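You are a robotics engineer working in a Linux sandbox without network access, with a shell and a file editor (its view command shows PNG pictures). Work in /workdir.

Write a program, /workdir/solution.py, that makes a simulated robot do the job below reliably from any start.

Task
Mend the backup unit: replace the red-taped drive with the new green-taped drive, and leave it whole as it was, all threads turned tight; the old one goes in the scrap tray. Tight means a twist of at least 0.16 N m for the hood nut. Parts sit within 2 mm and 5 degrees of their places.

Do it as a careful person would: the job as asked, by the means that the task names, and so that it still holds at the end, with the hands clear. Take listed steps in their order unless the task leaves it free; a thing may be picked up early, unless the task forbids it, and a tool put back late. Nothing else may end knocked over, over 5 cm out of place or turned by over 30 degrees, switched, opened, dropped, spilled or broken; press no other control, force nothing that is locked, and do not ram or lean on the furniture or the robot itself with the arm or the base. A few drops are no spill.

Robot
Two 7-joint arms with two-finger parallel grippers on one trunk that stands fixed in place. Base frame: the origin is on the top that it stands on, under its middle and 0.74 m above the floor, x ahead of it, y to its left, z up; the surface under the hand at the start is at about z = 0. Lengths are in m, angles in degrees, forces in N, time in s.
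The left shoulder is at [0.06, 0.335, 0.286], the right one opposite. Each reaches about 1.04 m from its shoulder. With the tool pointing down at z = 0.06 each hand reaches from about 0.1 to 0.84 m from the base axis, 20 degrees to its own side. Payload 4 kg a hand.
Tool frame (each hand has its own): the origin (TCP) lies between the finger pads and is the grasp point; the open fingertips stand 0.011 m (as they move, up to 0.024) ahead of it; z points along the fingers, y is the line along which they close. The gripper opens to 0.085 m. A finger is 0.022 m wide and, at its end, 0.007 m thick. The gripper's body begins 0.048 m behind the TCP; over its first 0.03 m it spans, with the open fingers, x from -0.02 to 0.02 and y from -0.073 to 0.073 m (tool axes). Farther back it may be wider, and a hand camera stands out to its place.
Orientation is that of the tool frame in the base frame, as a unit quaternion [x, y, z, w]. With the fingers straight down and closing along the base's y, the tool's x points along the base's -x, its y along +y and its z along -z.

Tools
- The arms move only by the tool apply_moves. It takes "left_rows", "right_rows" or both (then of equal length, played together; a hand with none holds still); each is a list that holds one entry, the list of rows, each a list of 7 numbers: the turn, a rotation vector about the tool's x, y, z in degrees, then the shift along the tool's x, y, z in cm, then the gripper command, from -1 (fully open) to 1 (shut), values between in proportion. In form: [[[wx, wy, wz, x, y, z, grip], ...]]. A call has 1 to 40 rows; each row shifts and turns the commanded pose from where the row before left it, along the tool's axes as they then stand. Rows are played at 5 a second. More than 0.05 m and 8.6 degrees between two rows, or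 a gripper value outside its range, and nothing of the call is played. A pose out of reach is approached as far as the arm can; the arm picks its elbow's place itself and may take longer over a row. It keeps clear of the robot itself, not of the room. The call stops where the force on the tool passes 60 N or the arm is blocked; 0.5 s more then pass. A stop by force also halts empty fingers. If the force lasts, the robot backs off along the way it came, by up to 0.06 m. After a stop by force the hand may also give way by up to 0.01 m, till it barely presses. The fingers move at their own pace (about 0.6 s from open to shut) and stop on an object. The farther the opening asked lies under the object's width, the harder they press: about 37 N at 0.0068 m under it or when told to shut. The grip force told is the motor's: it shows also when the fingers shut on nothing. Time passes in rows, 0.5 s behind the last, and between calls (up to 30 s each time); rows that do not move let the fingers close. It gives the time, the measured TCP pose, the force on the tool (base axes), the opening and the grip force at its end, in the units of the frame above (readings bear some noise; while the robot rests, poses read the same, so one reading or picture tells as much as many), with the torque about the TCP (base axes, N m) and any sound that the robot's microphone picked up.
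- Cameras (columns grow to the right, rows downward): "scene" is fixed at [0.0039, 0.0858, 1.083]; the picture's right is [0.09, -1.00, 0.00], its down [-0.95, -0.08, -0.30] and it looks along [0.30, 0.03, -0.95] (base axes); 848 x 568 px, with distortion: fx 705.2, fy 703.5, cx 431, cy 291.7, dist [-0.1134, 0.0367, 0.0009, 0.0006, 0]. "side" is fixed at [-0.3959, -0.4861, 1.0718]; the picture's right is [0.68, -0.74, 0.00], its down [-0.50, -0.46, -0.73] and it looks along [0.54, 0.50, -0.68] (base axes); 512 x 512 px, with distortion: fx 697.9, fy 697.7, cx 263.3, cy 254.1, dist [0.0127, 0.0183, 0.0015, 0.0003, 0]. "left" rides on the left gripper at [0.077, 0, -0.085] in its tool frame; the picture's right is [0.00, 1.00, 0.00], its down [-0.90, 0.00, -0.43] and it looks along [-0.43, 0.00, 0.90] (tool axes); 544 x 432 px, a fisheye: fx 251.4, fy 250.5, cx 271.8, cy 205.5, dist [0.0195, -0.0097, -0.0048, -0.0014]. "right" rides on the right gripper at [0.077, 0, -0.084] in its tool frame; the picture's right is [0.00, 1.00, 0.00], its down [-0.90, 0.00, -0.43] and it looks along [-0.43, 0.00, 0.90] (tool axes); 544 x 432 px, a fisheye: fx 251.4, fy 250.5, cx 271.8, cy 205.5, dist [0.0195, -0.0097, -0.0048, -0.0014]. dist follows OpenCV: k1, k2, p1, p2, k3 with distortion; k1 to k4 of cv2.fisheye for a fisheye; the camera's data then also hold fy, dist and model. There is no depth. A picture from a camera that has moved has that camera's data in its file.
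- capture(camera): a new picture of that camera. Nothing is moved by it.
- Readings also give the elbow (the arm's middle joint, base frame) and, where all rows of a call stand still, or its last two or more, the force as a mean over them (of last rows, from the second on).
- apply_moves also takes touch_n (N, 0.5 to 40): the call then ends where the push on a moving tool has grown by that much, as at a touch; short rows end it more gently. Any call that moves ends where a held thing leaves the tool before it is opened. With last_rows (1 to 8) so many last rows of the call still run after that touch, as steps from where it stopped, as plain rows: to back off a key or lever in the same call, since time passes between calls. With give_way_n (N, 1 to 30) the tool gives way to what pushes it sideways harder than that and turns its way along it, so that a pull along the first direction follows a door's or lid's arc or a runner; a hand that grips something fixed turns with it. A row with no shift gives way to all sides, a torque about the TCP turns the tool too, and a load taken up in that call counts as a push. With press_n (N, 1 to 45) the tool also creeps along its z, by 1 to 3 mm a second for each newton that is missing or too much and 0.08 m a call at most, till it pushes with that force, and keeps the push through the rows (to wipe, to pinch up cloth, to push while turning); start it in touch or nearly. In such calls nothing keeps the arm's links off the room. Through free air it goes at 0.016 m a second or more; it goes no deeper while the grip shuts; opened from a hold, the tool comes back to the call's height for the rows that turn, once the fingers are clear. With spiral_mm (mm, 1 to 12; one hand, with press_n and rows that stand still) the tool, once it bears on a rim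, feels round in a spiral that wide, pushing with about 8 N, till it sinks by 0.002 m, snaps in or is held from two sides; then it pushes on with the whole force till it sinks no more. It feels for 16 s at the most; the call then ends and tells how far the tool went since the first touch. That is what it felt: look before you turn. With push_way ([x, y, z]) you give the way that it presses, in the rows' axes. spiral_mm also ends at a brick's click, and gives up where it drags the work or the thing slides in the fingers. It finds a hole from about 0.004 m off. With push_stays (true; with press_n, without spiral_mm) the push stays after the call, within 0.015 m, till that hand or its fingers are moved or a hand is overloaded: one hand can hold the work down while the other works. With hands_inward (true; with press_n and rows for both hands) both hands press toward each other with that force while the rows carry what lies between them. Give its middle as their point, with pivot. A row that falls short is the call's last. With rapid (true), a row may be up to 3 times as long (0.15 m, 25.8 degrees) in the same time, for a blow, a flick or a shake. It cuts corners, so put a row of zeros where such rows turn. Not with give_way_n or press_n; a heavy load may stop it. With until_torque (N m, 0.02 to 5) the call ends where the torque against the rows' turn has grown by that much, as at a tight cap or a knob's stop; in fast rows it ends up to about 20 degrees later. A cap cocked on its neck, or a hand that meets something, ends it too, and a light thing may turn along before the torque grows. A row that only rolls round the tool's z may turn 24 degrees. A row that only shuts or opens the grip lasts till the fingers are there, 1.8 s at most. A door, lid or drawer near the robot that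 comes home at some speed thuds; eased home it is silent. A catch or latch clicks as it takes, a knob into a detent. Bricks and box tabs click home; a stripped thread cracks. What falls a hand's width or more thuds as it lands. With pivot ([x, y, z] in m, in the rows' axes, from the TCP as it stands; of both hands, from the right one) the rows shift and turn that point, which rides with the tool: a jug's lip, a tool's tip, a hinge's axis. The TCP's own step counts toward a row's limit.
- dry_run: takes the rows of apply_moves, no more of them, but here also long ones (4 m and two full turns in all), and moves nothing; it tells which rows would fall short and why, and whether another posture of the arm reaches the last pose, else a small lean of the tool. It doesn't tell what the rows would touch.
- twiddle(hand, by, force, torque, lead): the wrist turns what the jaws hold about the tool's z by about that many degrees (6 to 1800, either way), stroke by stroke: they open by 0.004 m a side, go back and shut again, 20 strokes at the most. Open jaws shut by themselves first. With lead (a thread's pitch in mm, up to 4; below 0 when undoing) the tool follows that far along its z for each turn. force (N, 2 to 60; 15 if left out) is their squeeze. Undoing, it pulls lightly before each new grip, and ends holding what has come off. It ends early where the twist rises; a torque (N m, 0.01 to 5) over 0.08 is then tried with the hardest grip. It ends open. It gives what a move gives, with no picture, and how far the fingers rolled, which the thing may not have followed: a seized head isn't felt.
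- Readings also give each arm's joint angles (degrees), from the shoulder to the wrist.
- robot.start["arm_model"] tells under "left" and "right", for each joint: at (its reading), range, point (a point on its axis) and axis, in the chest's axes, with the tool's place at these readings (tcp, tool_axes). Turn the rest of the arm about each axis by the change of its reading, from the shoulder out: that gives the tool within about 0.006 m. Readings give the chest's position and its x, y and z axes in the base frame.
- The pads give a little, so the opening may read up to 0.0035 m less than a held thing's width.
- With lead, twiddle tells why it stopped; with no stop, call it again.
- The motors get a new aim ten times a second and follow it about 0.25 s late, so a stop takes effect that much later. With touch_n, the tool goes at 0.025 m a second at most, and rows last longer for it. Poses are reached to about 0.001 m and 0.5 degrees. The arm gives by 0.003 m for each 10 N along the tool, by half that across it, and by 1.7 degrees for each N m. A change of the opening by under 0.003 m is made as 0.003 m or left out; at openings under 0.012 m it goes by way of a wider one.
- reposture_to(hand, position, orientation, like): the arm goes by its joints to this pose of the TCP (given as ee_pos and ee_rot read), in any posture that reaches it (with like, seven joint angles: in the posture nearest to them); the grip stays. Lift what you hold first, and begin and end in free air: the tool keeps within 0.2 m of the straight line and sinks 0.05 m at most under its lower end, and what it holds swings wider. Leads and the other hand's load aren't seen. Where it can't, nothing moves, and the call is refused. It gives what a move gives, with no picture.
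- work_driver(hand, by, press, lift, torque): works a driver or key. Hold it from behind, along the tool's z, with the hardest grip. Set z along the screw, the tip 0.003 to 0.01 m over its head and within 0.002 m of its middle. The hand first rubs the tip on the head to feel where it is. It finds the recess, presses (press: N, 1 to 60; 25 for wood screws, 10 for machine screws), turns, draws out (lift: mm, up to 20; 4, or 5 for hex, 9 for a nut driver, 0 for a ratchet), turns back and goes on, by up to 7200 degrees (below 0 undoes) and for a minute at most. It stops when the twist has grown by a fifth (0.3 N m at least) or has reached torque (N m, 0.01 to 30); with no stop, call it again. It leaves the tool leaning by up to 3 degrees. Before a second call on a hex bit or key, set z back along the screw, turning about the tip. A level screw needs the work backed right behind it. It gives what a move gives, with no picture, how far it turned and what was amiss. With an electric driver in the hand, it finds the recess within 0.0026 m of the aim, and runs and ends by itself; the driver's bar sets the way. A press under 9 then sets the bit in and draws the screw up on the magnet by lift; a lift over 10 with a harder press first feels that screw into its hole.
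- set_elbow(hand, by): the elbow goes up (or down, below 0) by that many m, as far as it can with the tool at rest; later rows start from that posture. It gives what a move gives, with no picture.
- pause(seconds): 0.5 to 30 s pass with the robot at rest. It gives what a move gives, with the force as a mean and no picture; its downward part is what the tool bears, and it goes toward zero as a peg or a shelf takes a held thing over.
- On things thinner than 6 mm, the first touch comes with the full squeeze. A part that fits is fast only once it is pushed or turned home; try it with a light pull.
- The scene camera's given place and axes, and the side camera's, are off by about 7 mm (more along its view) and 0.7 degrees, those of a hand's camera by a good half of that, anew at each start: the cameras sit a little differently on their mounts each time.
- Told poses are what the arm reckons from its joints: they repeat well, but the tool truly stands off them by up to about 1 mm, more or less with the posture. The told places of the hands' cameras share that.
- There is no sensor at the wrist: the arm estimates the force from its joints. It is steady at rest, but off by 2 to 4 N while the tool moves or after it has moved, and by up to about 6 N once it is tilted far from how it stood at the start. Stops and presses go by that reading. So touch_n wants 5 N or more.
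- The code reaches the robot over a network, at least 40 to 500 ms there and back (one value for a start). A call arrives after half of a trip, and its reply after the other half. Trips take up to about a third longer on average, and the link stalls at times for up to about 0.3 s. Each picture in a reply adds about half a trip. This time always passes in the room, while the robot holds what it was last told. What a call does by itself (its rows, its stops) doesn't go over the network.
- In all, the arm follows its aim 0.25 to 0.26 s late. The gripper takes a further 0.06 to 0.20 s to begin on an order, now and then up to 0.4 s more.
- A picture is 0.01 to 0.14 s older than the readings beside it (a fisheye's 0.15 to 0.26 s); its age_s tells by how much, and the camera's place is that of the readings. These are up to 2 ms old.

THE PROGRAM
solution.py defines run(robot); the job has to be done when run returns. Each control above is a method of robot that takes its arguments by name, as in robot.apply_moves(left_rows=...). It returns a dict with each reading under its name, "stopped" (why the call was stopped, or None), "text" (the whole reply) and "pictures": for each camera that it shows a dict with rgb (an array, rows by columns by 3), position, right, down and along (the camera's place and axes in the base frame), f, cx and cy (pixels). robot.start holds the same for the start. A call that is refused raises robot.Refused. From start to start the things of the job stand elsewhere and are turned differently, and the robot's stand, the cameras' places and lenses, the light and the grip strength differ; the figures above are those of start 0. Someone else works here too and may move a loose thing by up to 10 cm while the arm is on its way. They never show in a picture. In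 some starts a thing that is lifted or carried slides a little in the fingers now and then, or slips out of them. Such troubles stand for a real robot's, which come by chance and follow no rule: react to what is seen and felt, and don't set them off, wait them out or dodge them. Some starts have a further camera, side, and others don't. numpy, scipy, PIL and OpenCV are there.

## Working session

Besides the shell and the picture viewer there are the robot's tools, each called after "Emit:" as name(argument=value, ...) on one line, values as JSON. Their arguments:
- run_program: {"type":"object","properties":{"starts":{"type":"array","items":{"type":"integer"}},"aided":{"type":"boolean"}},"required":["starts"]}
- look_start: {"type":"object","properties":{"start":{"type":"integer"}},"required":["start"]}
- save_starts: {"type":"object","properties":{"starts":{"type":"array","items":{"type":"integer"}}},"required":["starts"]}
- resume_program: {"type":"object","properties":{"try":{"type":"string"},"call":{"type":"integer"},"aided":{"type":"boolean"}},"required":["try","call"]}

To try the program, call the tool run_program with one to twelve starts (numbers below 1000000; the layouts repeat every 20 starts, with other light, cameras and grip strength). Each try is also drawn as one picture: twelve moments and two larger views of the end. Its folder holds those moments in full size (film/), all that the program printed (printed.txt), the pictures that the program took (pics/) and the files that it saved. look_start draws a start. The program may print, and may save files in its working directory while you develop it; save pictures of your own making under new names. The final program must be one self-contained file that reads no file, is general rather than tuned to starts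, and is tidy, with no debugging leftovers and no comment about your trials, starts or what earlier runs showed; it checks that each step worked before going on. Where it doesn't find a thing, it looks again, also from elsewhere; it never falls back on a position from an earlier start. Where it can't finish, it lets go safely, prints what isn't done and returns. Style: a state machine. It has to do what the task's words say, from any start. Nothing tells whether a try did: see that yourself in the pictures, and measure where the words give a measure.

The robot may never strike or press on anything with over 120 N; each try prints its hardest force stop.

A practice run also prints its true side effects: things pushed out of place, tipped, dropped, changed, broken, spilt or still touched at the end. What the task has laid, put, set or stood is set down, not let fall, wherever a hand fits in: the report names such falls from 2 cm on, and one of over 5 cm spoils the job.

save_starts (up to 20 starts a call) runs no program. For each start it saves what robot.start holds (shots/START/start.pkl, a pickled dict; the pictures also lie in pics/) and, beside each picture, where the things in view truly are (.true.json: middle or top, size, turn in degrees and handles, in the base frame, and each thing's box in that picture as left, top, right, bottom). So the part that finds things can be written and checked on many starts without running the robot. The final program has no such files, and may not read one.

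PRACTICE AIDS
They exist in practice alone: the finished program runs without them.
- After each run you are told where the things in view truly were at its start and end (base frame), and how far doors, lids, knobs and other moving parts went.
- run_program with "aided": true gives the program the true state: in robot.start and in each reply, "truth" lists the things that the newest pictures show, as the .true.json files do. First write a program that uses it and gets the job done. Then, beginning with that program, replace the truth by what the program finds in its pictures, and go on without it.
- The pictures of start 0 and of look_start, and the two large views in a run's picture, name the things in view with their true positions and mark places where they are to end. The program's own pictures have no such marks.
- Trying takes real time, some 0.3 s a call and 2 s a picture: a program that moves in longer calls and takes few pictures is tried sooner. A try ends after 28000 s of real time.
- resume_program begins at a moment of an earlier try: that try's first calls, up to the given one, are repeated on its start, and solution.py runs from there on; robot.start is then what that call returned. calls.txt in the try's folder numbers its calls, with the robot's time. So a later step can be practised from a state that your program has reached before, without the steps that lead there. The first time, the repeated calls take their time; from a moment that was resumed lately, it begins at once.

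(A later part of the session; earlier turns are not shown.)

```bash
cd /workdir && cat src/c_vision.py
```

```text
# ---------------------------------------------------------------- vision

BOARD_COLOUR = np.array([103.0, 165.0, 172.0])


def ramp(values, zero, one):
    return np.clip((values - zero) / (one - zero), 0, 1)


def paint_maps(rgb):
    """How much each pixel looks like each of PAINTS, with the board as the colour reference."""
    image = rgb.astype(np.float32)
    hue, saturation, value = cv2.split(cv2.cvtColor(image / 255, cv2.COLOR_RGB2HSV))
    board = (np.abs(hue - 178) < 22) & (saturation > 0.25) & (value > 0.25)
    if board.mean() > 0.01:
        image *= (BOARD_COLOUR / np.median(image[board], axis=0)).astype(np.float32)
    hue, saturation, value = cv2.split(cv2.cvtColor(image / 255, cv2.COLOR_RGB2HSV))

    def tint(middle, width, least):
        near = ramp(np.abs(wrapped(hue - middle)), width + 5, width - 5)
        return near * ramp(saturation, least - 0.07, least + 0.07) * ramp(value, 0.08, 0.14)

    pale = ramp(saturation, 0.25, 0.15)
    maps = {'teal': tint(183, 15, 0.22) * ramp(value, 0.25, 0.35),
            'green': tint(130, 28, 0.22),
            'red': tint(0, 15, 0.4),
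            'orange': tint(40, 18, 0.3),
            'brass': np.maximum.reduce([tint(48, 28, 0.12) * ramp(value, 0.3, 0.45),
                                        tint(45, 24, 0.25) * ramp(value, 0.16, 0.26),
                                        pale * ramp(value, 0.85, 0.95)]),
            'dull brass': tint(70, 50, 0.2),
            'white': pale * ramp(value, 0.42, 0.55),
            'dark': ramp(value, 0.48, 0.4) * np.maximum(pale, ramp(value, 0.2, 0.13))}
    return np.dstack([maps[name] for name in PAINTS]).astype(np.float32)


def told_camera(picture):
    frame = shift(*picture['position'])
    frame[:3, :3] = Rotation.from_matrix(np.c_[picture['right'], picture['down'], picture['along']]).as_matrix()
    return frame


class View:
    """One picture with its camera, which sits at mount in the frame that carries it."""

    def __init__(self, picture, carrier, mount):
        self.picture, self.carrier, self.frame = picture, carrier, carrier @ mount
        self.rgb = picture['rgb'].astype(np.float32)
        self.paints = paint_maps(picture['rgb'])
        self.focal = np.array([picture['f'], picture.get('fy', picture['f'])])
        self.centre = np.array([picture['cx'], picture['cy']])
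        self.size = np.array(self.rgb.shape[1::-1])
        self.depth = None

    @property
    def origin(self):
        return self.frame[:3, 3]

    def bend(self, angle):
        """Distance from the picture's centre, in focal lengths, of a ray at this angle."""
        k = self.picture.get('dist', np.zeros(5))
        if self.picture.get('model') == 'fisheye':
            square = angle * angle
            return angle * (1 + square * (k[0] + square * (k[1] + square * (k[2] + square * k[3]))))
        radius = np.tan(np.minimum(angle, 0.9))
        return radius * (1 + radius ** 2 * (k[0] + radius ** 2 * k[1]))

    def project(self, points):
        local = (points - self.origin) @ self.frame[:3, :3]
        radius = np.hypot(local[..., 0], local[..., 1]) + 1e-12
        scale = self.bend(np.minimum(np.arctan2(radius, local[..., 2]), 1.5)) / radius
        return local[..., :2] * scale[..., None] * self.focal + self.centre

    def rays(self, pixels):
        offset = (pixels - self.centre) / self.focal
        radius = np.linalg.norm(offset, axis=-1, keepdims=True) + 1e-12
        angles = np.linspace(0, 1.5, 300)
        angle = np.interp(radius, self.bend(angles), angles)
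        return np.concatenate([offset / radius * np.sin(angle), np.cos(angle)], -1) @ self.frame[:3, :3].T

    def mask(self, boxes):
        """From now on, take what lies behind these boxes as hidden."""
        pixels = np.dstack(np.meshgrid(np.arange(0, self.size[0], 3), np.arange(0, self.size[1], 3))) + 1.0
        depth = boxes.depth(self.origin, self.rays(pixels))
        depth[np.linalg.norm((pixels - self.centre) / self.focal, axis=-1) > 1.05] = 0
        self.depth = depth

    def lookup(self, points):
        """Each point's pixel as (row, column), and whether the camera can see it."""
        pixels = np.rint(self.project(points)).astype(int)
        seen = ((pixels > 1) & (pixels < self.size - 2)).all(-1)
        column, row = np.moveaxis(np.clip(pixels, 0, self.size - 1), -1, 0)
        if self.depth is not None:
            seen &= np.linalg.norm(points - self.origin, axis=-1) < self.depth[row // 3, column // 3] + 6 * MM
        return row, column, seen

    def bare(self, points):
        """Whether each point is in sight, and whether the teal board shows there."""
        row, column, seen = self.lookup(points)
        return seen, seen & (self.paints[row, column, PAINTS.index('teal')] > 0.5)

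    def colours(self, pixels):
        return cv2.remap(self.rgb, pixels.astype(np.float32), None, cv2.INTER_LINEAR)

    def blobs(self, paint, most=40):
        """Rays to the middles of the largest patches of a paint."""
        region = (self.paints[..., PAINTS.index(paint)] > 0.5).astype(np.uint8)
        region = cv2.morphologyEx(region, cv2.MORPH_OPEN, np.ones((2, 2)))
        _, _, stats, middles = cv2.connectedComponentsWithStats(region)
        order = 1 + np.argsort(-stats[1:, cv2.CC_STAT_AREA])[:most]
        return self.rays(middles[order[stats[order, cv2.CC_STAT_AREA] >= 12]])


def evidence(model, poses, views):
    """For each pose: the painted area that agrees less that which doesn't, and the area in sight."""
    points, normals = placed(poses, model.points), rotated(poses, model.normals)
    score, in_sight = 0.0, 0.0
    for view in views:
        row, column, seen = view.lookup(points)
        squarely = np.maximum((normals * normalised(view.origin - points)).sum(-1), 0) * seen
        paint = view.paints[row, column, model.paints]
        score += (squarely * model.weights * np.where(model.weights > 0, 2 * paint - 1, 2 * paint)).sum(-1)
        in_sight += (squarely * np.maximum(model.weights, 0)).sum(-1)
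    return score, in_sight


def outline_match(model, poses, views):
    """For each pose of a round part: how well its outline and the brass in the pictures coincide."""
    cloud = model.middle + np.random.default_rng(0).uniform(-16 * MM, 16 * MM, (900, 3))
    both, either = 0.0, 1.0
    for view in views:
        row, column, seen = view.lookup(placed(poses, cloud))
        brass = view.paints[row, column, PAINTS.index('dull brass')] * seen
        eye = placed(inverse(poses), view.origin[None])
        rays, covered = cloud - eye + 1e-9, 0.0
        closest = -(eye * rays)[..., :2].sum(-1) / (rays ** 2)[..., :2].sum(-1)
        for frame, (radius, _, half) in zip(model.boxes.frames, model.boxes.halves):
            ends = np.sort([(frame[2, 3] + end - eye[..., 2]) / rays[..., 2] for end in (-half, half)], axis=0)
            off_axis = np.linalg.norm((eye + np.clip(closest, *ends)[..., None] * rays)[..., :2], axis=-1)
            covered = np.maximum(covered, ramp(off_axis, radius + MM, radius) * seen)
        both, either = both + np.minimum(brass, covered).sum(-1), either + np.maximum(brass, covered).sum(-1)
    return both / either


def pivot_of(model, pose, views):
    """The frame in which a part's pose is varied: at its middle, turned like the hand."""
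    return upright(*model.middle_at(pose), facing(views[0].carrier))


def climb(score, pivot, pose, width, rounds=9, tries=120):
    """Improve a pose's score by ever narrower random steps."""
    random = np.random.default_rng(0)
    mean, best, best_score = np.zeros(6), pose, -np.inf
    for _ in range(rounds):
        steps = mean + width * np.r_[np.zeros((1, 6)), random.standard_normal((tries, 6))]
        poses = pivot @ nudges(steps) @ (inverse(pivot) @ pose)
        scores = score(poses)
        scores -= 0.02 * np.abs(scores).max() * np.linalg.norm(steps[:, 3:], axis=1)
        elite = np.argsort(-scores)[:tries // 8]
        mean, width = steps[elite].mean(0), 0.75 * steps[elite].std(0) + 0.15 * width
        if scores[elite[0]] > best_score:
            best, best_score = poses[elite[0]], scores[elite[0]]
    return best


def fit_outline(model, guess, views, width):
    """Fit a round part that lies on its side. Unless it is held, it may point any way."""
    pivot, free = pivot_of(model, guess, views), width[5] > np.radians(3)
    starts = [pivot @ turn('z', angle) @ inverse(pivot) @ guess for angle in range(0, 360 if free else 1, 90)]
    width = np.r_[width[:5], np.radians(25) if free else width[5]]
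    poses = np.array([climb(lambda trials: outline_match(model, trials, views), pivot, start, width, tries=64)
                      for start in starts])
    matches = outline_match(model, poses, views)
    return poses[np.argmax(matches)], matches.max() ** 2


def find_edges(model, pose, view, reach):
    """Look across the model's outlines for the true edges.

    Gives the outline points that were found, their pixels, the directions across the
    edge, and the number of points that were looked for.
    """
    found, wanted = [], 0
    for face in model.faces:
        seen_face = face.at(pose)
        if not face.sharp or seen_face.normal @ normalised(view.origin - seen_face.middle) < 0.22:
            continue
        seen, inner = view.lookup(seen_face.rim)[2], view.lookup(seen_face.inside)[2]
        if seen.sum() < 3 or inner.sum() < 3:
            continue
        rim, outward = seen_face.rim[seen], seen_face.outward[seen]
        pixels = view.project(rim)
        along = view.project(rim + 0.1 * MM * np.cross(seen_face.normal, outward)) - pixels
        across = normalised(along[:, ::-1] * [1, -1])
        across *= np.sign((across * (view.project(rim + 0.1 * MM * outward) - pixels)).sum(1))[:, None]
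        span = max(2.0, reach * view.focal[0] / np.linalg.norm(view.origin - seen_face.middle))
        offsets = np.arange(-span - 2, span + 2.01, 0.25)
        own = np.median(view.colours(view.project(seen_face.inside[inner])[None])[0], axis=0)
        change = np.linalg.norm(view.colours(pixels[:, None] + across[:, None] * offsets[:, None]) - own, axis=2)
        change = cv2.GaussianBlur(change, (9, 1), 2.0)
        rise = change[:, 8:] - change[:, :-8]
        pure = ramp(change[:, :-8] / (change[:, 8:] + 1), 0.95, 0.6)
        merit = np.sqrt(np.maximum(rise, 0)) * pure * np.exp(-0.4 * (offsets[4:-4] / span) ** 2)
        rows, peak = np.arange(len(rim)), np.argmax(merit, axis=1)
        nearby = np.clip(peak[:, None] + np.arange(-4, 5), 0, rise.shape[1] - 1)
        mass = np.maximum(rise[rows[:, None], nearby], 0) ** 4 + 1e-9
        offset = (offsets[4:-4][nearby] * mass).sum(1) / mass.sum(1)
        good = (rise[rows, peak] > 12) & (pure[rows, peak] > 0.3) & (np.abs(offset) < span)
        found.append(np.c_[face.rim[seen], pixels + across * offset[:, None], across][good])
        wanted += len(rim)
    found = np.concatenate(found) if found else np.zeros((0, 7))
    return found[:, :3], found[:, 3:5], found[:, 5:], wanted


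def fit_edges(model, pose, views, width, prior):
    """Fit a pose to the outlines; width says how far it may lie from the prior.

    A seventh unknown takes up how much blur swells or shrinks every face.
    Gives the pose and the share of the outline that lies on an edge.
    """
    pivot = pivot_of(model, prior, views)
    local = inverse(pivot) @ prior
    state, share = np.r_[step_of(inverse(pivot) @ pose @ inverse(local)) / width, 0.0], 0.0
    probes = np.r_[np.zeros((1, 7)), 0.01 * np.eye(7)]
    for reach in (2.5 * MM, 1.5 * MM, MM):
        edges = [find_edges(model, pose, view, reach) for view in views]
        if sum(len(edge[0]) for edge in edges) < 8:
            return pose, 0.0
        for tolerance in (2.0, 1.2, 0.7, 0.6, 0.6):
            states = state + probes
            poses = pivot @ nudges(states[:, :6] * width) @ local
            misses = np.hstack([((view.project(placed(poses, points)) - pixels) * across).sum(-1)
                                for view, (points, pixels, across, _) in zip(views, edges)]) + 0.2 * states[:, 6:]
            slopes = (misses[1:] - misses[0]) / 0.01
            weighted = slopes * 0.5 / (tolerance ** 2 + misses[0] ** 2)
            state = state - np.linalg.solve(weighted @ slopes.T + np.eye(7), weighted @ misses[0] + state)
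        pose = pivot @ nudges(state[:6] * width) @ local
        share = (np.abs(misses[0]) < 0.9).sum() / sum(edge[3] for edge in edges)
    return pose, share


def guesses(model, views, level, stances):
    """Poses in which the model stands on a level with a key face on a patch of its paint."""
    poses = [np.zeros((0, 4, 4))]
    headings = np.array([turn('z', angle) for angle in range(0, 360, 15)])
    keys = [face for face in model.faces if face.key]
    for view, paint in itertools.product(views, {face.paint for face in keys}):
        rays = view.blobs(paint)
        rays = rays[rays[:, 2] < -0.3]
        for face, rest in itertools.product(keys, stances):
            if face.paint == paint and rotated(rest, face.normal)[2] > -0.1:
                turned = headings @ rest
                offsets = rotated(turned, face.middle[None])[:, 0]
                height = level - model.boxes.at(rest).bottom() + offsets[0, 2]
                hits = view.origin + rays * ((height - view.origin[2]) / rays[:, 2:])
                batch = np.tile(turned, (len(hits), 1, 1, 1))
                batch[..., :3, 3] = hits[:, None] - offsets
                poses.append(batch.reshape(-1, 4, 4))
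    return np.concatenate(poses)


def best_apart(model, poses, views, count):
    """The best few of many poses, leaving out those that lie close to a better one."""
    if not len(poses):
        return []
    chunks = np.array_split(poses, len(poses) // 500 + 1)
    scores = np.concatenate([evidence(model, chunk, views)[0] for chunk in chunks])
    middles, chosen = model.middle_at(poses), []
    while len(chosen) < count and scores.max() > -np.inf:
        best = np.argmax(scores)
        chosen.append(poses[best])
        scores[np.linalg.norm(middles - middles[best], axis=1) < 25 * MM] = -np.inf
    return chosen


def refine(model, guess, views, width):
    """Fit a pose near a guess. Gives the pose and its quality, which is 1 at best."""
    if model.is_round and 45 < lean(guess) < 135:
        return fit_outline(model, guess, views, width)
    climbed = climb(lambda trials: evidence(model, trials, views)[0], pivot_of(model, guess, views), guess, width)
    fits = []
    for start in (guess, climbed):
        pose, on_edges = fit_edges(model, start, views, width, guess)
        score, in_sight = evidence(model, pose[None], views)
        fits.append((pose, min(on_edges, 0.5 + 0.5 * score[0] / (in_sight[0] + 1e-9))))
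    return fits[1] if fits[1][1] > fits[0][1] + 0.03 else fits[0]


def settled(model, pose, levels):
    """The resting pose that is nearest to a pose, at the nearest of the levels."""
    up = pose[2, :3]
    nearest = rotated(pose, max((rest[2, :3] for rest in model.rests), key=lambda rest: rest @ up))
    axis = np.cross(nearest, UP)
    middle = shift(*model.middle_at(pose))
    tilt = nudges(np.r_[0, 0, 0, normalised(axis) * np.arccos(np.clip(nearest[2], -1, 1))])
    pose = middle @ tilt @ inverse(middle) @ pose
    return raised(pose, min((level - model.boxes.at(pose).bottom() for level in levels), key=abs))


def calibrated(mount, unit, sightings):
    """The camera's mount and the unit's pose that best explain (view, point on the unit, pixel)s.

    Also gives the mean miss in pixels.
    """
    width = np.r_[spread(4, 4, 10, 0.7, 0.7, 0.7), 0.02, 0.02, 3.0]

    def poses(state):
        step = state * width
        return mount @ nudges(step[:6]), unit @ upright(step[6], step[7], 0, step[8])

    def misses(state):
        trial_mount, trial_unit = poses(state)
        for view, _, _ in sightings:
            view.frame = view.carrier @ trial_mount
        return np.concatenate([view.project(placed(trial_unit, point))[0] - pixel
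                               for view, point, pixel in sightings])

    state = least_squares(lambda state: np.r_[misses(state) / 0.4, state], np.zeros(9), loss='soft_l1').x
    return (*poses(state), np.abs(misses(state)).mean())


def nut_sightings(unit, view):
    """Where the middles of the two nuts on the closed unit lie in a picture."""
    unit, _ = refine(CLOSED_UNIT, unit, [view], spread(4, 4, 5, 0, 0, 2))
    for x in (-STUD_X, STUD_X):
        pose, quality = refine(NUT_TOP, unit @ shift(x, 0, NUT_SEAT), [view], spread(2, 2, 3, 0, 0, 0))
        if quality > 0.7 and view.lookup(NUT_TOP.faces[0].at(pose).rim)[2].all():
            top = np.array([[0, 0, NUT_HEIGHT]])
            yield view, top + [x, 0, NUT_SEAT], view.project(placed(pose, top))[0]


class Board:
    """The teal work board: a map of where it is bare, in the unit's frame.

    A fence along its long edges, leaning out on the far side, stands for whatever is beyond them.
    """

    CELL, CELLS = 4 * MM, 250

    def __init__(self, unit, views):
        self.unit = unit
        ticks = (np.arange(self.CELLS) - self.CELLS // 2) * self.CELL
        grid = np.dstack(np.meshgrid(ticks, ticks, BOARD_TOP, indexing='ij'))
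        bare = np.any([view.bare(placed(unit, grid))[1] for view in views], axis=0)
        bare = cv2.morphologyEx(bare.astype(np.uint8), cv2.MORPH_OPEN, np.ones((3, 3)))
        _, labels, stats, _ = cv2.connectedComponentsWithStats(bare)
        bare = (stats[labels, cv2.CC_STAT_AREA] > 400) & (bare > 0)
        if not bare.any():
            raise Mishap('the work board is not in sight')
        self.room = cv2.distanceTransform(bare.astype(np.uint8), cv2.DIST_L2, 5) * self.CELL
        self.places = placed(unit, grid[::2, ::2][bare[::2, ::2]])
        self.low, self.high = np.percentile(grid[bare][:, :2], [0.5, 99.5], axis=0)
        (x0, y0), (x1, y1) = self.low / MM, self.high / MM
        self.boxes = Boxes.of((x0, x1, y0, y1, 0, BOARD_TOP / MM), (-900, 900, -900, 900, -20, 0)).at(unit)
        far_edge = unit @ shift(y=(y0 - 12) * MM) @ turn('x', 26)
        self.fence = (Boxes.of((x0, x1, -300, 0, -150, 300)).at(far_edge)
                      + Boxes.of((x0, x1, y1 + 60, y1 + 300, 0, 270)).at(unit))

    def room_at(self, points):
        """How far the board is bare around each point."""
        cells = np.rint(placed(inverse(self.unit), points)[..., :2] / self.CELL).astype(int) + self.CELLS // 2
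        return self.room[tuple(np.moveaxis(np.clip(cells, 0, self.CELLS - 1), -1, 0))]

    def overhang(self, points):
        """How far each point lies beyond the board's edge."""
        local = placed(inverse(self.unit), points)[..., :2]
        return np.maximum(np.maximum(self.low - local, local - self.high).max(-1), 0)

    def surrounds(self, points):
        """Whether each point is on the board, or beside it where the hand could still go."""
        local = placed(inverse(self.unit), points)[..., :2]
        return ((local > self.low - [0.2, 0.04]) & (local < self.high + [0.2, 0.12])).all(-1)

    def inward(self, point):
        """The level way from a point to the board's long middle line."""
        across = placed(inverse(self.unit), point[None])[0, 1]
        return self.unit[:3, 1] * np.sign((self.low[1] + self.high[1]) / 2 - across)

    def roomiest(self):
        """The place with most bare board around it that the arm reaches well."""
        places = self.places[np.linalg.norm(self.places[:, :2] - SHOULDERS['right'][:2], axis=1) < 0.55]
        return places[np.argmax(self.room_at(places))]
```

```bash
cd /workdir && cat src/d_arm.py src/e_bench.py | head -c 29000
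```

```text
# ---------------------------------------------------------------- the arm

FULL_OPENING = 85 * MM
SHOULDERS = {'right': np.array([0.06, -0.335, 0.286]), 'left': np.array([0.06, 0.335, 0.286])}
WRIST = np.array([[0.0, 0.0, -0.31]])
NEAREST, FARTHEST = 0.26, 0.71  # of the wrist from the shoulder
FAST, STEADY, GENTLE = 40 * MM, 5 * MM, 2.5 * MM  # per row
APPROACH = 45 * MM
TOUCH = 7.0  # N


def from_shoulder(tool, side='right'):
    return placed(tool, WRIST)[0] - SHOULDERS[side]


def stretch(tool):
    return np.linalg.norm(from_shoulder(tool))


def bearing(tool, side='right'):
    x, y, _ = from_shoulder(tool, side)
    return np.degrees(np.arctan2(y, x))


def in_reach(tool, spare=0.0):
    """A quick test of whether the right arm can take a pose, clear of the left arm's column."""
    return (lean(tool) > 118 and NEAREST + spare < stretch(tool) < FARTHEST - spare
            and abs(wrapped(facing(tool) - bearing(tool))) < 145
            and np.linalg.norm(from_shoulder(tool, 'left')[:2]) > 0.17 + 2 * spare)


def within_reach(tool, spare=10 * MM):
    """The pose, moved level toward or away from the shoulder as far as that takes."""
    way = from_shoulder(tool)
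    span = np.clip(stretch(tool), NEAREST + spare, FARTHEST - spare)
    level = np.sqrt(max(span ** 2 - way[2] ** 2, 0.01))
    return shift(*way[:2] * (level / np.linalg.norm(way[:2]) - 1)) @ tool


def column(foot, height):
    """Poses from one straight up to a height, drawn in where the arm could not follow."""
    rise = max(height - foot[2, 3], 0.0)
    return [within_reach(raised(foot, by), -5 * MM) for by in np.linspace(0, rise, int(rise / FAST) + 2)[1:]]


class Arm:
    """One arm with its gripper and camera, moved by poses instead of rows."""

    def __init__(self, robot, side):
        self.robot, self.side = robot, side
        self.read(robot.start)
        self.aim, self.asked_opening = self.pose, FULL_OPENING
        self.told_mount = inverse(self.pose) @ told_camera(robot.start['pictures'][side])
        self.mount = self.told_mount

    def read(self, reply):
        self.reply = reply
        self.pose = shift(*reply[f'{self.side}_ee_pos'])
        self.pose[:3, :3] = Rotation.from_quat(reply[f'{self.side}_ee_rot']).as_matrix()
        self.opening = reply[f'{self.side}_grip_width']
        self.joints = reply[f'{self.side}_joint angles']

    def order(self, control, **arguments):
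        """Use a control that moves the arm by itself. Gives the reason why it stopped."""
        self.read(control(hand=self.side, **arguments))
        self.aim = self.pose
        return self.reply['stopped'] or ''

    def unwind(self, tool):
        """Go to a pose in free air in the plain posture, elbow up, whatever the joints are now."""
        sign, way = 1 if self.side == 'right' else -1, bearing(tool, self.side)
        self.order(self.robot.reposture_to, position=tool[:3, 3].tolist(),
                   orientation=Rotation.from_matrix(tool[:3, :3]).as_quat().tolist(),
                   like=[sign * way, 20, 0, 80, 0, 80, sign * wrapped(facing(tool) - way)])

    def path(self, targets, stride):
        """Poses through the targets, a row apart, turning the way that the wrist has room for."""
        last, roll = self.aim, self.joints[-1]
        for target in targets:
            swing = wrapped(facing(target) - facing(last))
            roll += swing - wrapped(bearing(target, self.side) - bearing(last, self.side))
            if abs(roll) > 190 and abs(swing) > 10:
                swing, roll = swing - np.copysign(360, roll), roll - np.copysign(360, roll)
            tilt = step_of(inverse(last) @ turn('z', -swing) @ target) * [0, 0, 0, 1, 1, 1]
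            way = target[:3, 3] - last[:3, 3]
            angle = abs(swing) + np.degrees(np.linalg.norm(tilt))
            count = int(max(np.linalg.norm(way) / stride, angle / (8 * max(stride / FAST, 1)))) + 1
            for share in np.arange(1, count + 1) / count:
                pose = turn('z', share * swing) @ last @ nudges(share * tilt)
                pose[:3, 3] = last[:3, 3] + share * way
                yield pose
            last = target

    def rows(self, targets, stride):
        poses = [self.aim, *self.path(targets, stride)]
        steps = [step_of(inverse(before) @ after) for before, after in zip(poses, poses[1:])]
        grip = 1 - 2 * self.asked_opening / FULL_OPENING
        return [np.r_[np.degrees(step[3:]), 100 * step[:3], grip].tolist() for step in steps]

    def play(self, rows, **options):
        """Gives the reason if the rows were stopped."""
        for first in range(0, len(rows), 40):
            self.read(self.robot.apply_moves(**{f'{self.side}_rows': [rows[first:first + 40]]}, **options))
            stopped, short = self.reply['stopped'] or '', 'out of reach' in self.reply['text']
            if stopped or short:
                break
        if stopped or short or options:
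            self.aim = self.pose
        if 'left the tool' in stopped:
            raise Mishap('the part slipped out of the fingers')
        if short:
            raise OutOfReach('the arm does not reach there')
        return stopped

    def go(self, *targets, stride=FAST):
        """Move through free air. After contact the commanded pose is not known, so a second try may follow."""
        for way in (targets, targets[-1:]):
            if self.play(self.rows(way, stride)):
                raise Mishap('the arm was stopped on its way')
            miss = step_of(inverse(targets[-1]) @ self.pose)
            if np.linalg.norm(miss[:3]) < 5 * MM and np.linalg.norm(miss[3:]) < np.radians(3):
                self.aim = targets[-1] @ nudges(0.4 * miss)
                return
            self.aim = self.pose
        raise Mishap('the arm did not get there')

    def settle(self, target):
        """Move to a pose and take out what the joints' friction leaves."""
        self.go(target, stride=2 * STEADY)
        for _ in range(3):
            miss = step_of(inverse(target) @ self.pose)
            if np.linalg.norm(miss[:2]) < 0.35 * MM and np.linalg.norm(miss[3:]) < np.radians(0.35):
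                break
            self.go(target)

    def feel(self, target, stride=GENTLE):
        """Move until the tool touches something. Tells whether it did."""
        return bool(self.play(self.rows([target], stride), touch_n=TOUCH))

    def press(self, force, rows, **options):
        self.play(self.rows([self.aim] * rows, FAST), press_n=force, **options)

    def open_to(self, opening):
        self.asked_opening = opening
        self.play(self.rows([self.aim], FAST))

    def can_reach(self, tool):
        """Whether the arm could come down on a pose from above. Nothing moves."""
        way = [column(pose, 0.2)[-1] for pose in (self.aim, tool)] + [tool @ shift(z=-APPROACH), tool]
        reply = self.robot.dry_run(**{f'{self.side}_rows': [self.rows(way, 4 * FAST)]})
        return 'every row is in reach' in reply['text']

    def heard(self, sound):
        return any(line.startswith('heard') and sound in line for line in self.reply['text'].splitlines())

    def look(self):
        picture = self.robot.capture(camera=self.side)['pictures'][self.side]
        carrier = told_camera(picture) @ inverse(self.told_mount)
        carrier[:3, 3] = self.pose[:3, 3]
        return View(picture, carrier, self.mount)


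# ---------------------------------------------------------------- finding and handling the parts

CLEARANCE = 18 * MM
AMPLE, SNUG = 10 * MM, 0.3 * MM  # room round the hand
DRAG = 25 * MM
SURVEY_HEIGHT = 0.30
RESTING = spread(4, 4, 0.4, 0.3, 0.3, 4)
KNOWN = spread(1, 1, 2, 0.5, 0.5, 1)
ANYHOW = spread(6, 6, 6, 12, 12, 12)
JUST_GRIPPED = spread(2, 0.3, 0.6, 0.3, 1, 0.4)
CARRIED = spread(0.4, 0.2, 4, 0.3, 1.5, 0.3)
SWUNG = spread(3, 0.3, 4, 0.5, 12, 0.5)
LEANS = [turn(axis, angle) for axis in 'xy' for angle in (-35, 35)]
GOOD_FIT = 0.55


class Part:
    """A loose thing: where it was last seen, where it belongs, and where it is to wait."""

    def __init__(self, name, model, grips=()):
        self.name, self.model, self.grips = name, model, grips
        self.pose = self.seat = self.spot = None
        self.lost = False

    def middle(self):
        return self.model.middle_at(self.pose)

    def offset(self, pose):
        """Level distance, height and tilt from a pose."""
        way = self.middle() - self.model.middle_at(pose)
        tilt = min(lean(inverse(pose) @ self.pose @ twin) for twin in self.model.twins)
        return np.hypot(*way[:2]), way[2], tilt

    def tilt(self):
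        return self.offset(np.eye(4))[2]


class Hold:
    """A grip on a part with the camera on one side, and the tool pose that takes it."""

    def __init__(self, part, pose, grip, side=0):
        self.part, self.grip, self.cost = part, grip, 0.0
        self.in_hand = inverse(grip.tool @ turn('z', side))
        self.tool = self.tool_for(pose)

    def tool_for(self, goal):
        return goal @ inverse(self.in_hand)

    def room(self, tool, obstacles):
        """The least gap to the obstacles while the hand comes and shuts, or opens and goes."""
        open_hand = hand_boxes(self.grip.opening)
        swept = open_hand + open_hand.at(shift(z=-APPROACH / 2)) + hand_boxes(self.grip.width + 3 * MM)
        return swept.at(tool).gap(obstacles)


class Bench:
    """What is known of the work place, and the skills of looking, taking and laying down."""

    def __init__(self, arm):
        self.arm = arm
        self.unit = self.board = self.holder = self.hold = None
        self.fence = self.shunned = NOTHING
        self.bumps = []
        self.nuts = [Part(f'{which} hood nut', NUT, NUT_GRIPS) for which in ('right', 'left')]
        self.hood, self.bar = Part('hood', HOOD, HOOD_GRIPS), Part('retaining bar', BAR, BAR_GRIPS)
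        self.old_drive = Part('red-taped drive', OLD_DRIVE, DRIVE_GRIPS)
        self.new_drive = Part('green-taped drive', NEW_DRIVE, DRIVE_GRIPS)
        self.tray = Part('scrap tray', TRAY)
        self.parts = [self.tray, self.hood, self.bar, self.old_drive, self.new_drive, *self.nuts]

    # ---- what is in the way

    def others(self, part):
        held = self.hold and self.hold.part
        return [other for other in self.parts if other.pose is not None and other not in (part, held)]

    def solids(self, but=None):
        boxes = NOTHING if self.unit is None else CASE.at(self.unit)
        if self.holder is not None:
            boxes += HOLDER.at(self.holder)
        return sum((part.model.boxes.at(part.pose) for part in self.others(but)), boxes)

    def obstacles(self, but=None):
        return self.solids(but) + (NOTHING if self.unit is None else DRIVE_ROW.at(self.unit))

    def hand(self):
        """The hand with what it holds, in the tool frame."""
        if self.hold:
            return hand_boxes(self.hold.grip.width) + self.hold.part.model.boxes.at(self.hold.in_hand)
        return hand_boxes(self.arm.asked_opening) + hand_boxes(self.arm.opening)

    def clear_above(self, tool):
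        """The pose, raised until the hand and its load are clear of everything."""
        hand, obstacles = self.hand(), self.obstacles()
        while hand.at(tool).gap(obstacles) < CLEARANCE or hand.at(tool).bottom() < BOARD_TOP + CLEARANCE:
            tool = raised(tool, 4 * MM)
        return tool

    def travel(self, target):
        """Go up, across at the lowest height that is clear, and down to the target."""
        hand, obstacles, start = self.hand(), self.obstacles() + self.fence, self.arm.aim
        for height in np.arange(max(start[2, 3], target[2, 3]), 0.45, 10 * MM):
            up, down = column(start, height), column(target, height)[::-1]
            across = [pose for pose in self.arm.path([up[-1], down[0]], 12 * MM) if pose[2, 3] > height - 1e-6]
            if all(stretch(pose) > NEAREST - 6 * MM and hand.at(pose).gap(obstacles) > CLEARANCE - 3 * MM
                   and hand.at(pose).bottom() > BOARD_TOP + CLEARANCE - 3 * MM for pose in across):
                break
        self.arm.go(*up, up[-1], down[0], *down, target, target)

    # ---- looking

    def look(self, subject=None):
        """A picture in which all that may hide the subject is masked."""
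        view = self.arm.look()
        hand = hand_boxes(self.arm.opening) if self.hold and self.hold.part is subject else self.hand()
        view.mask(self.solids(subject) + hand.at(view.carrier))
        self.notice_changes(view, subject)
        return view

    def look_at(self, point, subject=None, swing=0, height=None, back=30 * MM):
        """Take a picture of a point from above, with the camera swung round from its usual side."""
        if not self.hold:
            self.arm.asked_opening = FULL_OPENING
        height = height or max(point[2] + 75 * MM, 0.12)
        tool = upright(point[0], point[1], height, 90 + swing) @ FINGERS_DOWN @ shift(x=-back)
        if subject is not None and subject.lost:
            tool = raised(tool, max(0.0, 0.16 - height))
        tool, hand = within_reach(tool), self.hand()
        while hand.at(tool).gap(self.fence) < CLEARANCE:
            tool = shift(*5 * MM * self.board.inward(tool[:3, 3])) @ tool
        with suppress(OutOfReach):
            self.travel(within_reach(self.clear_above(tool)))
        return self.look(subject)

    def notice_changes(self, view, subject):
        """Mark as lost the things in whose place the bare board shows."""
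        for part in self.others(subject):
            if np.linalg.norm(part.middle() - view.origin) < 0.32 and not self.on_unit(part):
                seen, bare = view.bare(placed(part.pose, part.model.points[part.model.weights > 0]))
                if seen.mean() > 0.2 and bare.sum() > 0.75 * seen.sum():
                    part.lost = True

    def on_unit(self, part):
        return CASE.at(self.unit).covers(part.middle()[None])[0]

    def top_of(self, part, pose):
        return np.r_[part.model.middle_at(pose)[:2], part.model.boxes.at(pose).corners()[:, 2].max()]

    def find(self, part, width=RESTING):
        """Measure a part from two sides where it should be; if it is not there, search for it."""
        if part.pose is not None and not part.lost:
            views = [self.look_at(self.top_of(part, part.pose), part, back=back) for back in (0.095, 0.005)]
            pose, quality = refine(part.model, part.pose, views, width)
            if quality > GOOD_FIT:
                part.pose = pose
                return
        self.search(part)

    def still_there(self, part):
        """Look once more from where the hand is; in doubt, find the part anew and come back."""
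        planned, ready, opening = part.pose, self.arm.aim, self.arm.asked_opening
        if refine(part.model, planned, [self.look(part)], KNOWN)[1] < 0.45:
            self.find(part)
            if part.offset(planned)[0] > 3 * MM:
                return False
            self.arm.asked_opening = opening
            self.travel(ready)
        return True

    def lookouts(self, hint):
        """Places to look down on, with the camera's swing: the hint, then all over and around the board."""
        low, high = self.board.low, self.board.high
        grid = [(x, y, BOARD_TOP) for x in np.linspace(low[0], high[0], 5) for y in np.linspace(low[1], high[1], 3)]
        points = sorted(placed(self.unit, np.array(grid)), key=lambda point: np.linalg.norm(point - hint))
        return [(hint, 0), (hint, -110), *zip(points, itertools.cycle((0, -70, 50)))]

    def search(self, part, hint=None):
        if hint is None:
            hint = self.unit[:3, 3] if part.pose is None else part.middle()
        part.lost, views, tried = True, [], []
        for point, swing in self.lookouts(hint):
            views.append(self.look_at(point, part, swing, SURVEY_HEIGHT))
            found = self.candidates(part, views[-1:], views[-3:])
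            for pose, quality in found:
                middle = part.model.middle_at(pose)
                if (quality > max(0.3, found[0][1] - 0.15)
                        and all(np.linalg.norm(middle - other) > 15 * MM for other in tried)):
                    tried.append(middle)
                    if self.examine(part, pose):
                        return
        raise Mishap(f'the {part.name} is not to be found')

    def ground(self, point):
        """The height of the table, the board or the tray's floor under a point."""
        level = 0.0 if self.board.overhang(point[None])[0] else BOARD_TOP
        in_tray = self.tray.pose is not None and TRAY.boxes.at(self.tray.pose).covers(point[None])[0]
        return self.tray.pose[2, 3] + TRAY_FLOOR if in_tray else level

    def ledges(self, part):
        """The higher levels on which a part may lie, each with the boxes whose extent it has."""
        ledges = [(level, CASE.at(self.unit)) for level in (BAY_FLOOR, HOOD_SEAT, BAR_SEAT)]
        if self.hood in self.others(part):
            ledges.append((self.hood.pose[2, 3] + NUT_SEAT - HOOD_SEAT, HOOD.boxes.at(self.hood.pose)))
        return ledges

    def at_rest(self, part, pose):
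        """The pose nearest to this one in which a part rests flat on something."""
        middle = part.model.middle_at(pose)
        levels = [BOARD_TOP if part is self.tray else self.ground(middle)]
        levels += [level for level, boxes in self.ledges(part) if boxes.covers(middle[None])[0]]
        return settled(part.model, pose, levels)

    def plausible(self, part, pose):
        """Whether the part would lie on something, and is not its like taken for it."""
        boxes, middle = part.model.boxes.at(pose), part.model.middle_at(pose)
        in_case = middle[2] < HOOD_SEAT and DRIVE_ROW.at(self.unit).covers(middle[None])[0]
        return (boxes.bottom() > -8 * MM and boxes.gap(self.obstacles(part) + self.board.boxes) < 10 * MM
                and not (in_case and lean(pose) > 20)
                and all(boxes.gap(other.model.boxes.at(other.pose)) > -5 * MM
                        for other in self.others(part) if other.grips is part.grips))

    def propped(self, part, pose):
        """Whether a part could lean in this pose, on another thing or over the board's edge."""
        boxes = part.model.boxes.at(pose)
        return boxes.gap(self.obstacles(part)) < 5 * MM or self.board.overhang(boxes.corners()).any()

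    def guesses(self, part, views, stances, near):
        """Rough poses of a part in these stances, on the board or on a ledge."""
        model = part.model
        poses = guesses(model, views, BOARD_TOP, stances)
        for level, boxes in self.ledges(part):
            higher = guesses(model, views, level, stances)
            poses = np.r_[poses, higher[boxes.covers(model.middle_at(higher))]]
        middles = model.middle_at(poses)
        keep = self.board.surrounds(middles)
        for other in self.others(part):
            if other.grips is part.grips:
                keep &= np.linalg.norm(middles - other.middle(), axis=1) > 18 * MM
        if near is not None:
            keep &= np.linalg.norm(middles - model.middle_at(near), axis=1) < 40 * MM
        return poses[keep]

    def candidates(self, part, sources, views, near=None):
        """Poses of a part that the pictures suggest, with their quality, the best first."""
        model = part.model
        starts = [] if near is None else [near]
        for stances in (*([rest] for rest in model.rests), LEANS):
            starts += best_apart(model, self.guesses(part, sources, stances, near), views, 3 if near is None else 2)
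        found = []
        for start in starts:
            leaning, quality = refine(model, start, views, ANYHOW)
            fits = [refine(model, self.at_rest(part, pose), views, RESTING) for pose in (start, leaning)]
            if self.propped(part, leaning):
                fits.append((leaning, quality - 0.1))
            found += [fit for fit in fits if self.plausible(part, fit[0])]
        return sorted(found, key=lambda fit: -fit[1])

    def examine(self, part, pose):
        """Look at a candidate closely from two sides, and take it for the part if it fits well."""
        top = self.top_of(part, pose)
        views = [self.look_at(top, part, swing, top[2] + 0.1, back) for swing, back in ((-90, 0.0), (0, 30 * MM))]
        found = self.candidates(part, views, views, near=pose)
        if found and found[0][1] > GOOD_FIT:
            part.pose, part.lost = found[0][0], False
        return not part.lost

    def gauge(self, width):
        """Measure how the held part lies in the hand. Gives its pose."""
        part = self.hold.part
        view = self.look(part)
        pose, quality = refine(part.model, view.carrier @ self.hold.in_hand, [view], width)
        if quality > 0.4:
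            self.hold.in_hand = inverse(view.carrier) @ pose
        part.pose = view.carrier @ self.hold.in_hand
        return part.pose

    # ---- planning

    def spots(self, part, near, rests=(np.eye(4),)):
        """Poses on bare board in which a part is clear of the rest, the nearest first."""
        taken = self.obstacles(part) + self.shunned
        for other in self.parts:
            if other is not part and other.spot is not None:
                taken += other.model.boxes.at(other.spot)
        options = []
        for rest, angle in itertools.product(rests, (0, -90, 90, 180)):
            pose = part.model.resting(rest, heading(self.unit) + angle, 0.0)
            outline = self.board.places[:, None] + part.model.boxes.at(pose).corners()
            for place in self.board.places[self.board.room_at(outline).min(1) > 13 * MM]:
                options.append((np.linalg.norm(place[:2] - near[:2]) + abs(angle) * 0.3 * MM, place, pose))
        for _, place, pose in sorted(options, key=lambda option: option[0]):
            if part.model.boxes.at(shift(*place) @ pose).gap(taken) > CLEARANCE:
                yield shift(*place) @ pose

    def holds(self, part, pose, top_only=False, room=SNUG):
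        """The ways in which the hand can take a part that lies in a pose, the easiest first."""
        obstacles, holds = self.obstacles(part), []
        for (rank, grip), twin, side in itertools.product(enumerate(part.grips), part.model.twins, (0, 180)):
            hold = Hold(part, pose @ twin, grip, side)
            if (top_only and not grip.from_top) or not in_reach(hold.tool) or abs(hold.tool[2, 1]) > 0.6:
                continue
            gap = hold.room(hold.tool, obstacles)
            if gap > room and hold.room(hold.tool, self.board.boxes) > SNUG - MM:
                outside = self.board.overhang(hand_boxes(grip.opening).at(hold.tool).corners()).max()
                hold.cost = (0.05 * rank + abs(wrapped(facing(hold.tool) - 90)) / 180 + 5 * abs(hold.tool[2, 1])
                             + 8 * max(outside - 0.04, 0) - 120 * min(gap, 8 * MM)
                             + sum(np.allclose(hold.tool, bump, atol=0.1) for bump in self.bumps))
                holds.append(hold)
        return sorted(holds, key=lambda hold: hold.cost)

    def moves(self, part, holds, goals, room):
        """Pairs of a hold and a goal that leave the hand room, goal by goal and the easiest hold first."""
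        obstacles = self.obstacles(part) + (self.fence if room > SNUG else NOTHING)
        for goal in goals if holds else ():
            for hold in sorted(holds, key=lambda one: one.cost + abs(wrapped(facing(one.tool_for(goal)) - 90)) / 90):
                tool = hold.tool_for(goal)
                if (in_reach(tool) and in_reach(raised(tool, 50 * MM)) and abs(tool[2, 1]) < 0.1
                        and hold.room(tool, obstacles) > room and hold.room(tool, self.board.boxes) > -MM):
                    yield hold, goal

    def plan(self, part, goals, room, top_only=False):
        """The first hold and goal that the arm can serve, or None."""
        holds = [self.hold] if self.hold else self.holds(part, part.pose, top_only)[:24]
        for hold, goal in itertools.islice(self.moves(part, holds, goals, room), 40):
            if (self.hold or self.arm.can_reach(hold.tool)) and self.arm.can_reach(hold.tool_for(goal)):
                return hold, goal
        return None

    def can_stand_up(self, part, pose):
        """Whether a part that lay in this pose could be taken so that the hand can set it upright."""
        return any(lean(hold.tool_for(np.eye(4))) > 125 and in_reach(hold.tool, 20 * MM) and hold.cost < 0.5
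                   for hold in self.holds(part, pose, room=5 * MM))

    # ---- handling

    def hover(self, hold):
        self.arm.asked_opening = hold.grip.opening
        self.travel(hold.tool @ shift(z=-APPROACH))

    def approach(self, hold):
        """From where they hover, bring the open fingers round a part."""
        if self.arm.feel(hold.tool, STEADY) and np.linalg.norm(self.arm.pose[:3, 3] - hold.tool[:3, 3]) > 3 * MM:
            self.bumps.append(hold.tool)
            raise Mishap(f'the fingers met something on their way to the {hold.part.name}')
        self.arm.settle(hold.tool)

    def check_grip(self, hold):
        if abs(self.arm.opening - hold.grip.width) > 4.5 * MM:
            raise Mishap(f'the fingers do not hold the {hold.part.name}')
        self.hold = hold

    def take(self, hold):
        self.hover(hold)
        if not self.still_there(hold.part):
            raise Mishap(f'the {hold.part.name} has been moved')
        self.approach(hold)
        self.arm.open_to(0.0)
        self.check_grip(hold)
        self.gauge(JUST_GRIPPED)

    def lift(self):
        """Draw the held part straight up, slowly at first, until it is clear."""
        self.arm.go(raised(self.arm.aim, 14 * MM), stride=STEADY)
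        self.check_grip(self.hold)

    def release(self, opening=None):
        part, opening = self.hold.part, opening or self.hold.grip.opening
        part.pose, self.hold = self.arm.pose @ self.hold.in_hand, None
        self.arm.open_to(opening)

    def withdraw(self):
        with suppress(OutOfReach):
            self.arm.go(self.arm.aim @ shift(z=-APPROACH), stride=3 * STEADY)

    def touch_down(self, tool):
        """Lower the held part until it stands, which should be with the tool at this pose."""
        part = self.hold.part
        if self.arm.feel(raised(tool, 10 * MM), STEADY):
            self.shunned += part.model.boxes.at(tool @ self.hold.in_hand)
            raise Mishap(f'something is in the way of the {part.name}')
        if not self.arm.feel(raised(tool, -10 * MM)):
            raise Mishap(f'the {part.name} did not come to rest')

    def set_down(self, goal):
        """Carry the held part to a resting pose, lower it until it touches, and let go."""
        hold = self.hold
        self.travel(raised(hold.tool_for(goal), 30 * MM))
        self.check_grip(hold)
        self.gauge(CARRIED if hold.grip.from_top else SWUNG)
        self.touch_down(hold.tool_for(goal))
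        self.release()
        hold.part.pose = shift(*hold.part.middle()[:2] - hold.part.model.middle_at(goal)[:2]) @ goal
        self.withdraw()

    def move_to_board(self, part):
        """Stand a part on bare board; or else lay it, or drag it, to where it is easier to take."""
        near = part.middle() if part.spot is None else part.spot[:3, 3]
        plan = self.plan(part, self.spots(part, near), AMPLE) or self.plan(part, self.spots(part, near), 2 * MM)
        if not plan and part.tilt() > 45:
            lying = self.spots(part, self.board.roomiest(), part.model.rests[1:3])
            plan = self.plan(part, (spot for spot in lying if self.can_stand_up(part, spot)), 2 * MM)
        if plan:
            if not self.hold:
                self.take(plan[0])
            self.lift()
            self.set_down(plan[1])
        elif self.hold:
            raise Mishap(f'there is no room to set the {part.name} down')
        else:
            self.drag(part)
        self.find(part)

    def drags(self, part):
        """Ways to draw a part along under the shut fingers: (room gained, tool pose, shift)."""
        boxes, obstacles, hand = part.model.boxes.at(part.pose), self.obstacles(part), hand_boxes(0.0)
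        above = part.middle() + UP
        top = above - UP * boxes.depth(above, -UP[None])[0]
        for angle, swing in itertools.product(range(0, 360, 30), (0, -45, 45, -90, 90)):
            way = shift(*DRAG * turn('z', angle)[:3, 0])
            tool = upright(*top + fingertip(0.0) * UP, 90 + swing) @ FINGERS_DOWN
            if all(in_reach(pose) and hand.at(pose).gap(obstacles) > 2 * MM for pose in (tool, way @ tool)):
                moved = boxes.at(raised(way, 8 * MM))
                yield moved.gap(obstacles) - self.board.overhang(moved.corners()).max(), tool, way

    def drag(self, part):
        """Draw a part that the fingers cannot get round a little way into the open."""
        _, tool, way = max(self.drags(part), key=lambda option: option[0], default=(0, None, None))
        if tool
```

```bash
cd /workdir && cat src/d_arm.py src/e_bench.py | tail -c +29001
```

```text
 is None:
            raise Mishap(f'there is no way to move the {part.name}')
        self.arm.asked_opening = 0.0
        self.travel(raised(tool, APPROACH))
        if self.arm.feel(raised(tool, -8 * MM), STEADY):
            self.arm.play(self.arm.rows([way @ self.arm.aim], GENTLE), press_n=TOUCH)
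            part.pose, part.lost = way @ part.pose, True
        self.withdraw()

    def fetch(self, part, goals, top_only):
        """Take a part so that it can go to one of the goals, setting it right first if need be."""
        self.find(part)
        for _ in range(3):
            plan = self.plan(part, goals, SNUG, top_only)
            if plan:
                self.take(plan[0])
                self.lift()
                return plan[1]
            self.move_to_board(part)
        raise Mishap(f'the {part.name} cannot be taken the right way')

    def fit(self, part, entry, home):
        """Put a part on its seat; it meets its guides at entry above that, and is in below home."""
        self.fetch(part, [part.seat], top_only=True)
        for _ in range(3):
            self.travel(self.clear_above(self.hold.tool_for(part.seat)))
            self.check_grip(self.hold)
            self.gauge(CARRIED)
            tool = self.hold.tool_for(part.seat)
            if not self.arm.feel(raised(tool, entry + 4 * MM), STEADY):
                self.arm.settle(raised(tool, entry + 3 * MM))
            if self.sink(tool, home):
                self.release()
                return
        raise Mishap(f'the {part.name} does not go in')

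    def sink(self, tool, home):
        """Lower the held part, feeling round if it stands on an edge. Tells whether it got home."""
        for last_chance in (False, True):
            lowest = raised(self.arm.aim, tool[2, 3] - 5 * MM - self.arm.aim[2, 3])
            self.arm.feel(lowest, STEADY if self.arm.aim[2, 3] > tool[2, 3] + 30 * MM else GENTLE)
            if self.gauge(CARRIED)[2, 3] - self.hold.part.seat[2, 3] < home:
                return True
            if not last_chance:
                self.arm.press(10, rows=5, spiral_mm=4)
        return False
```

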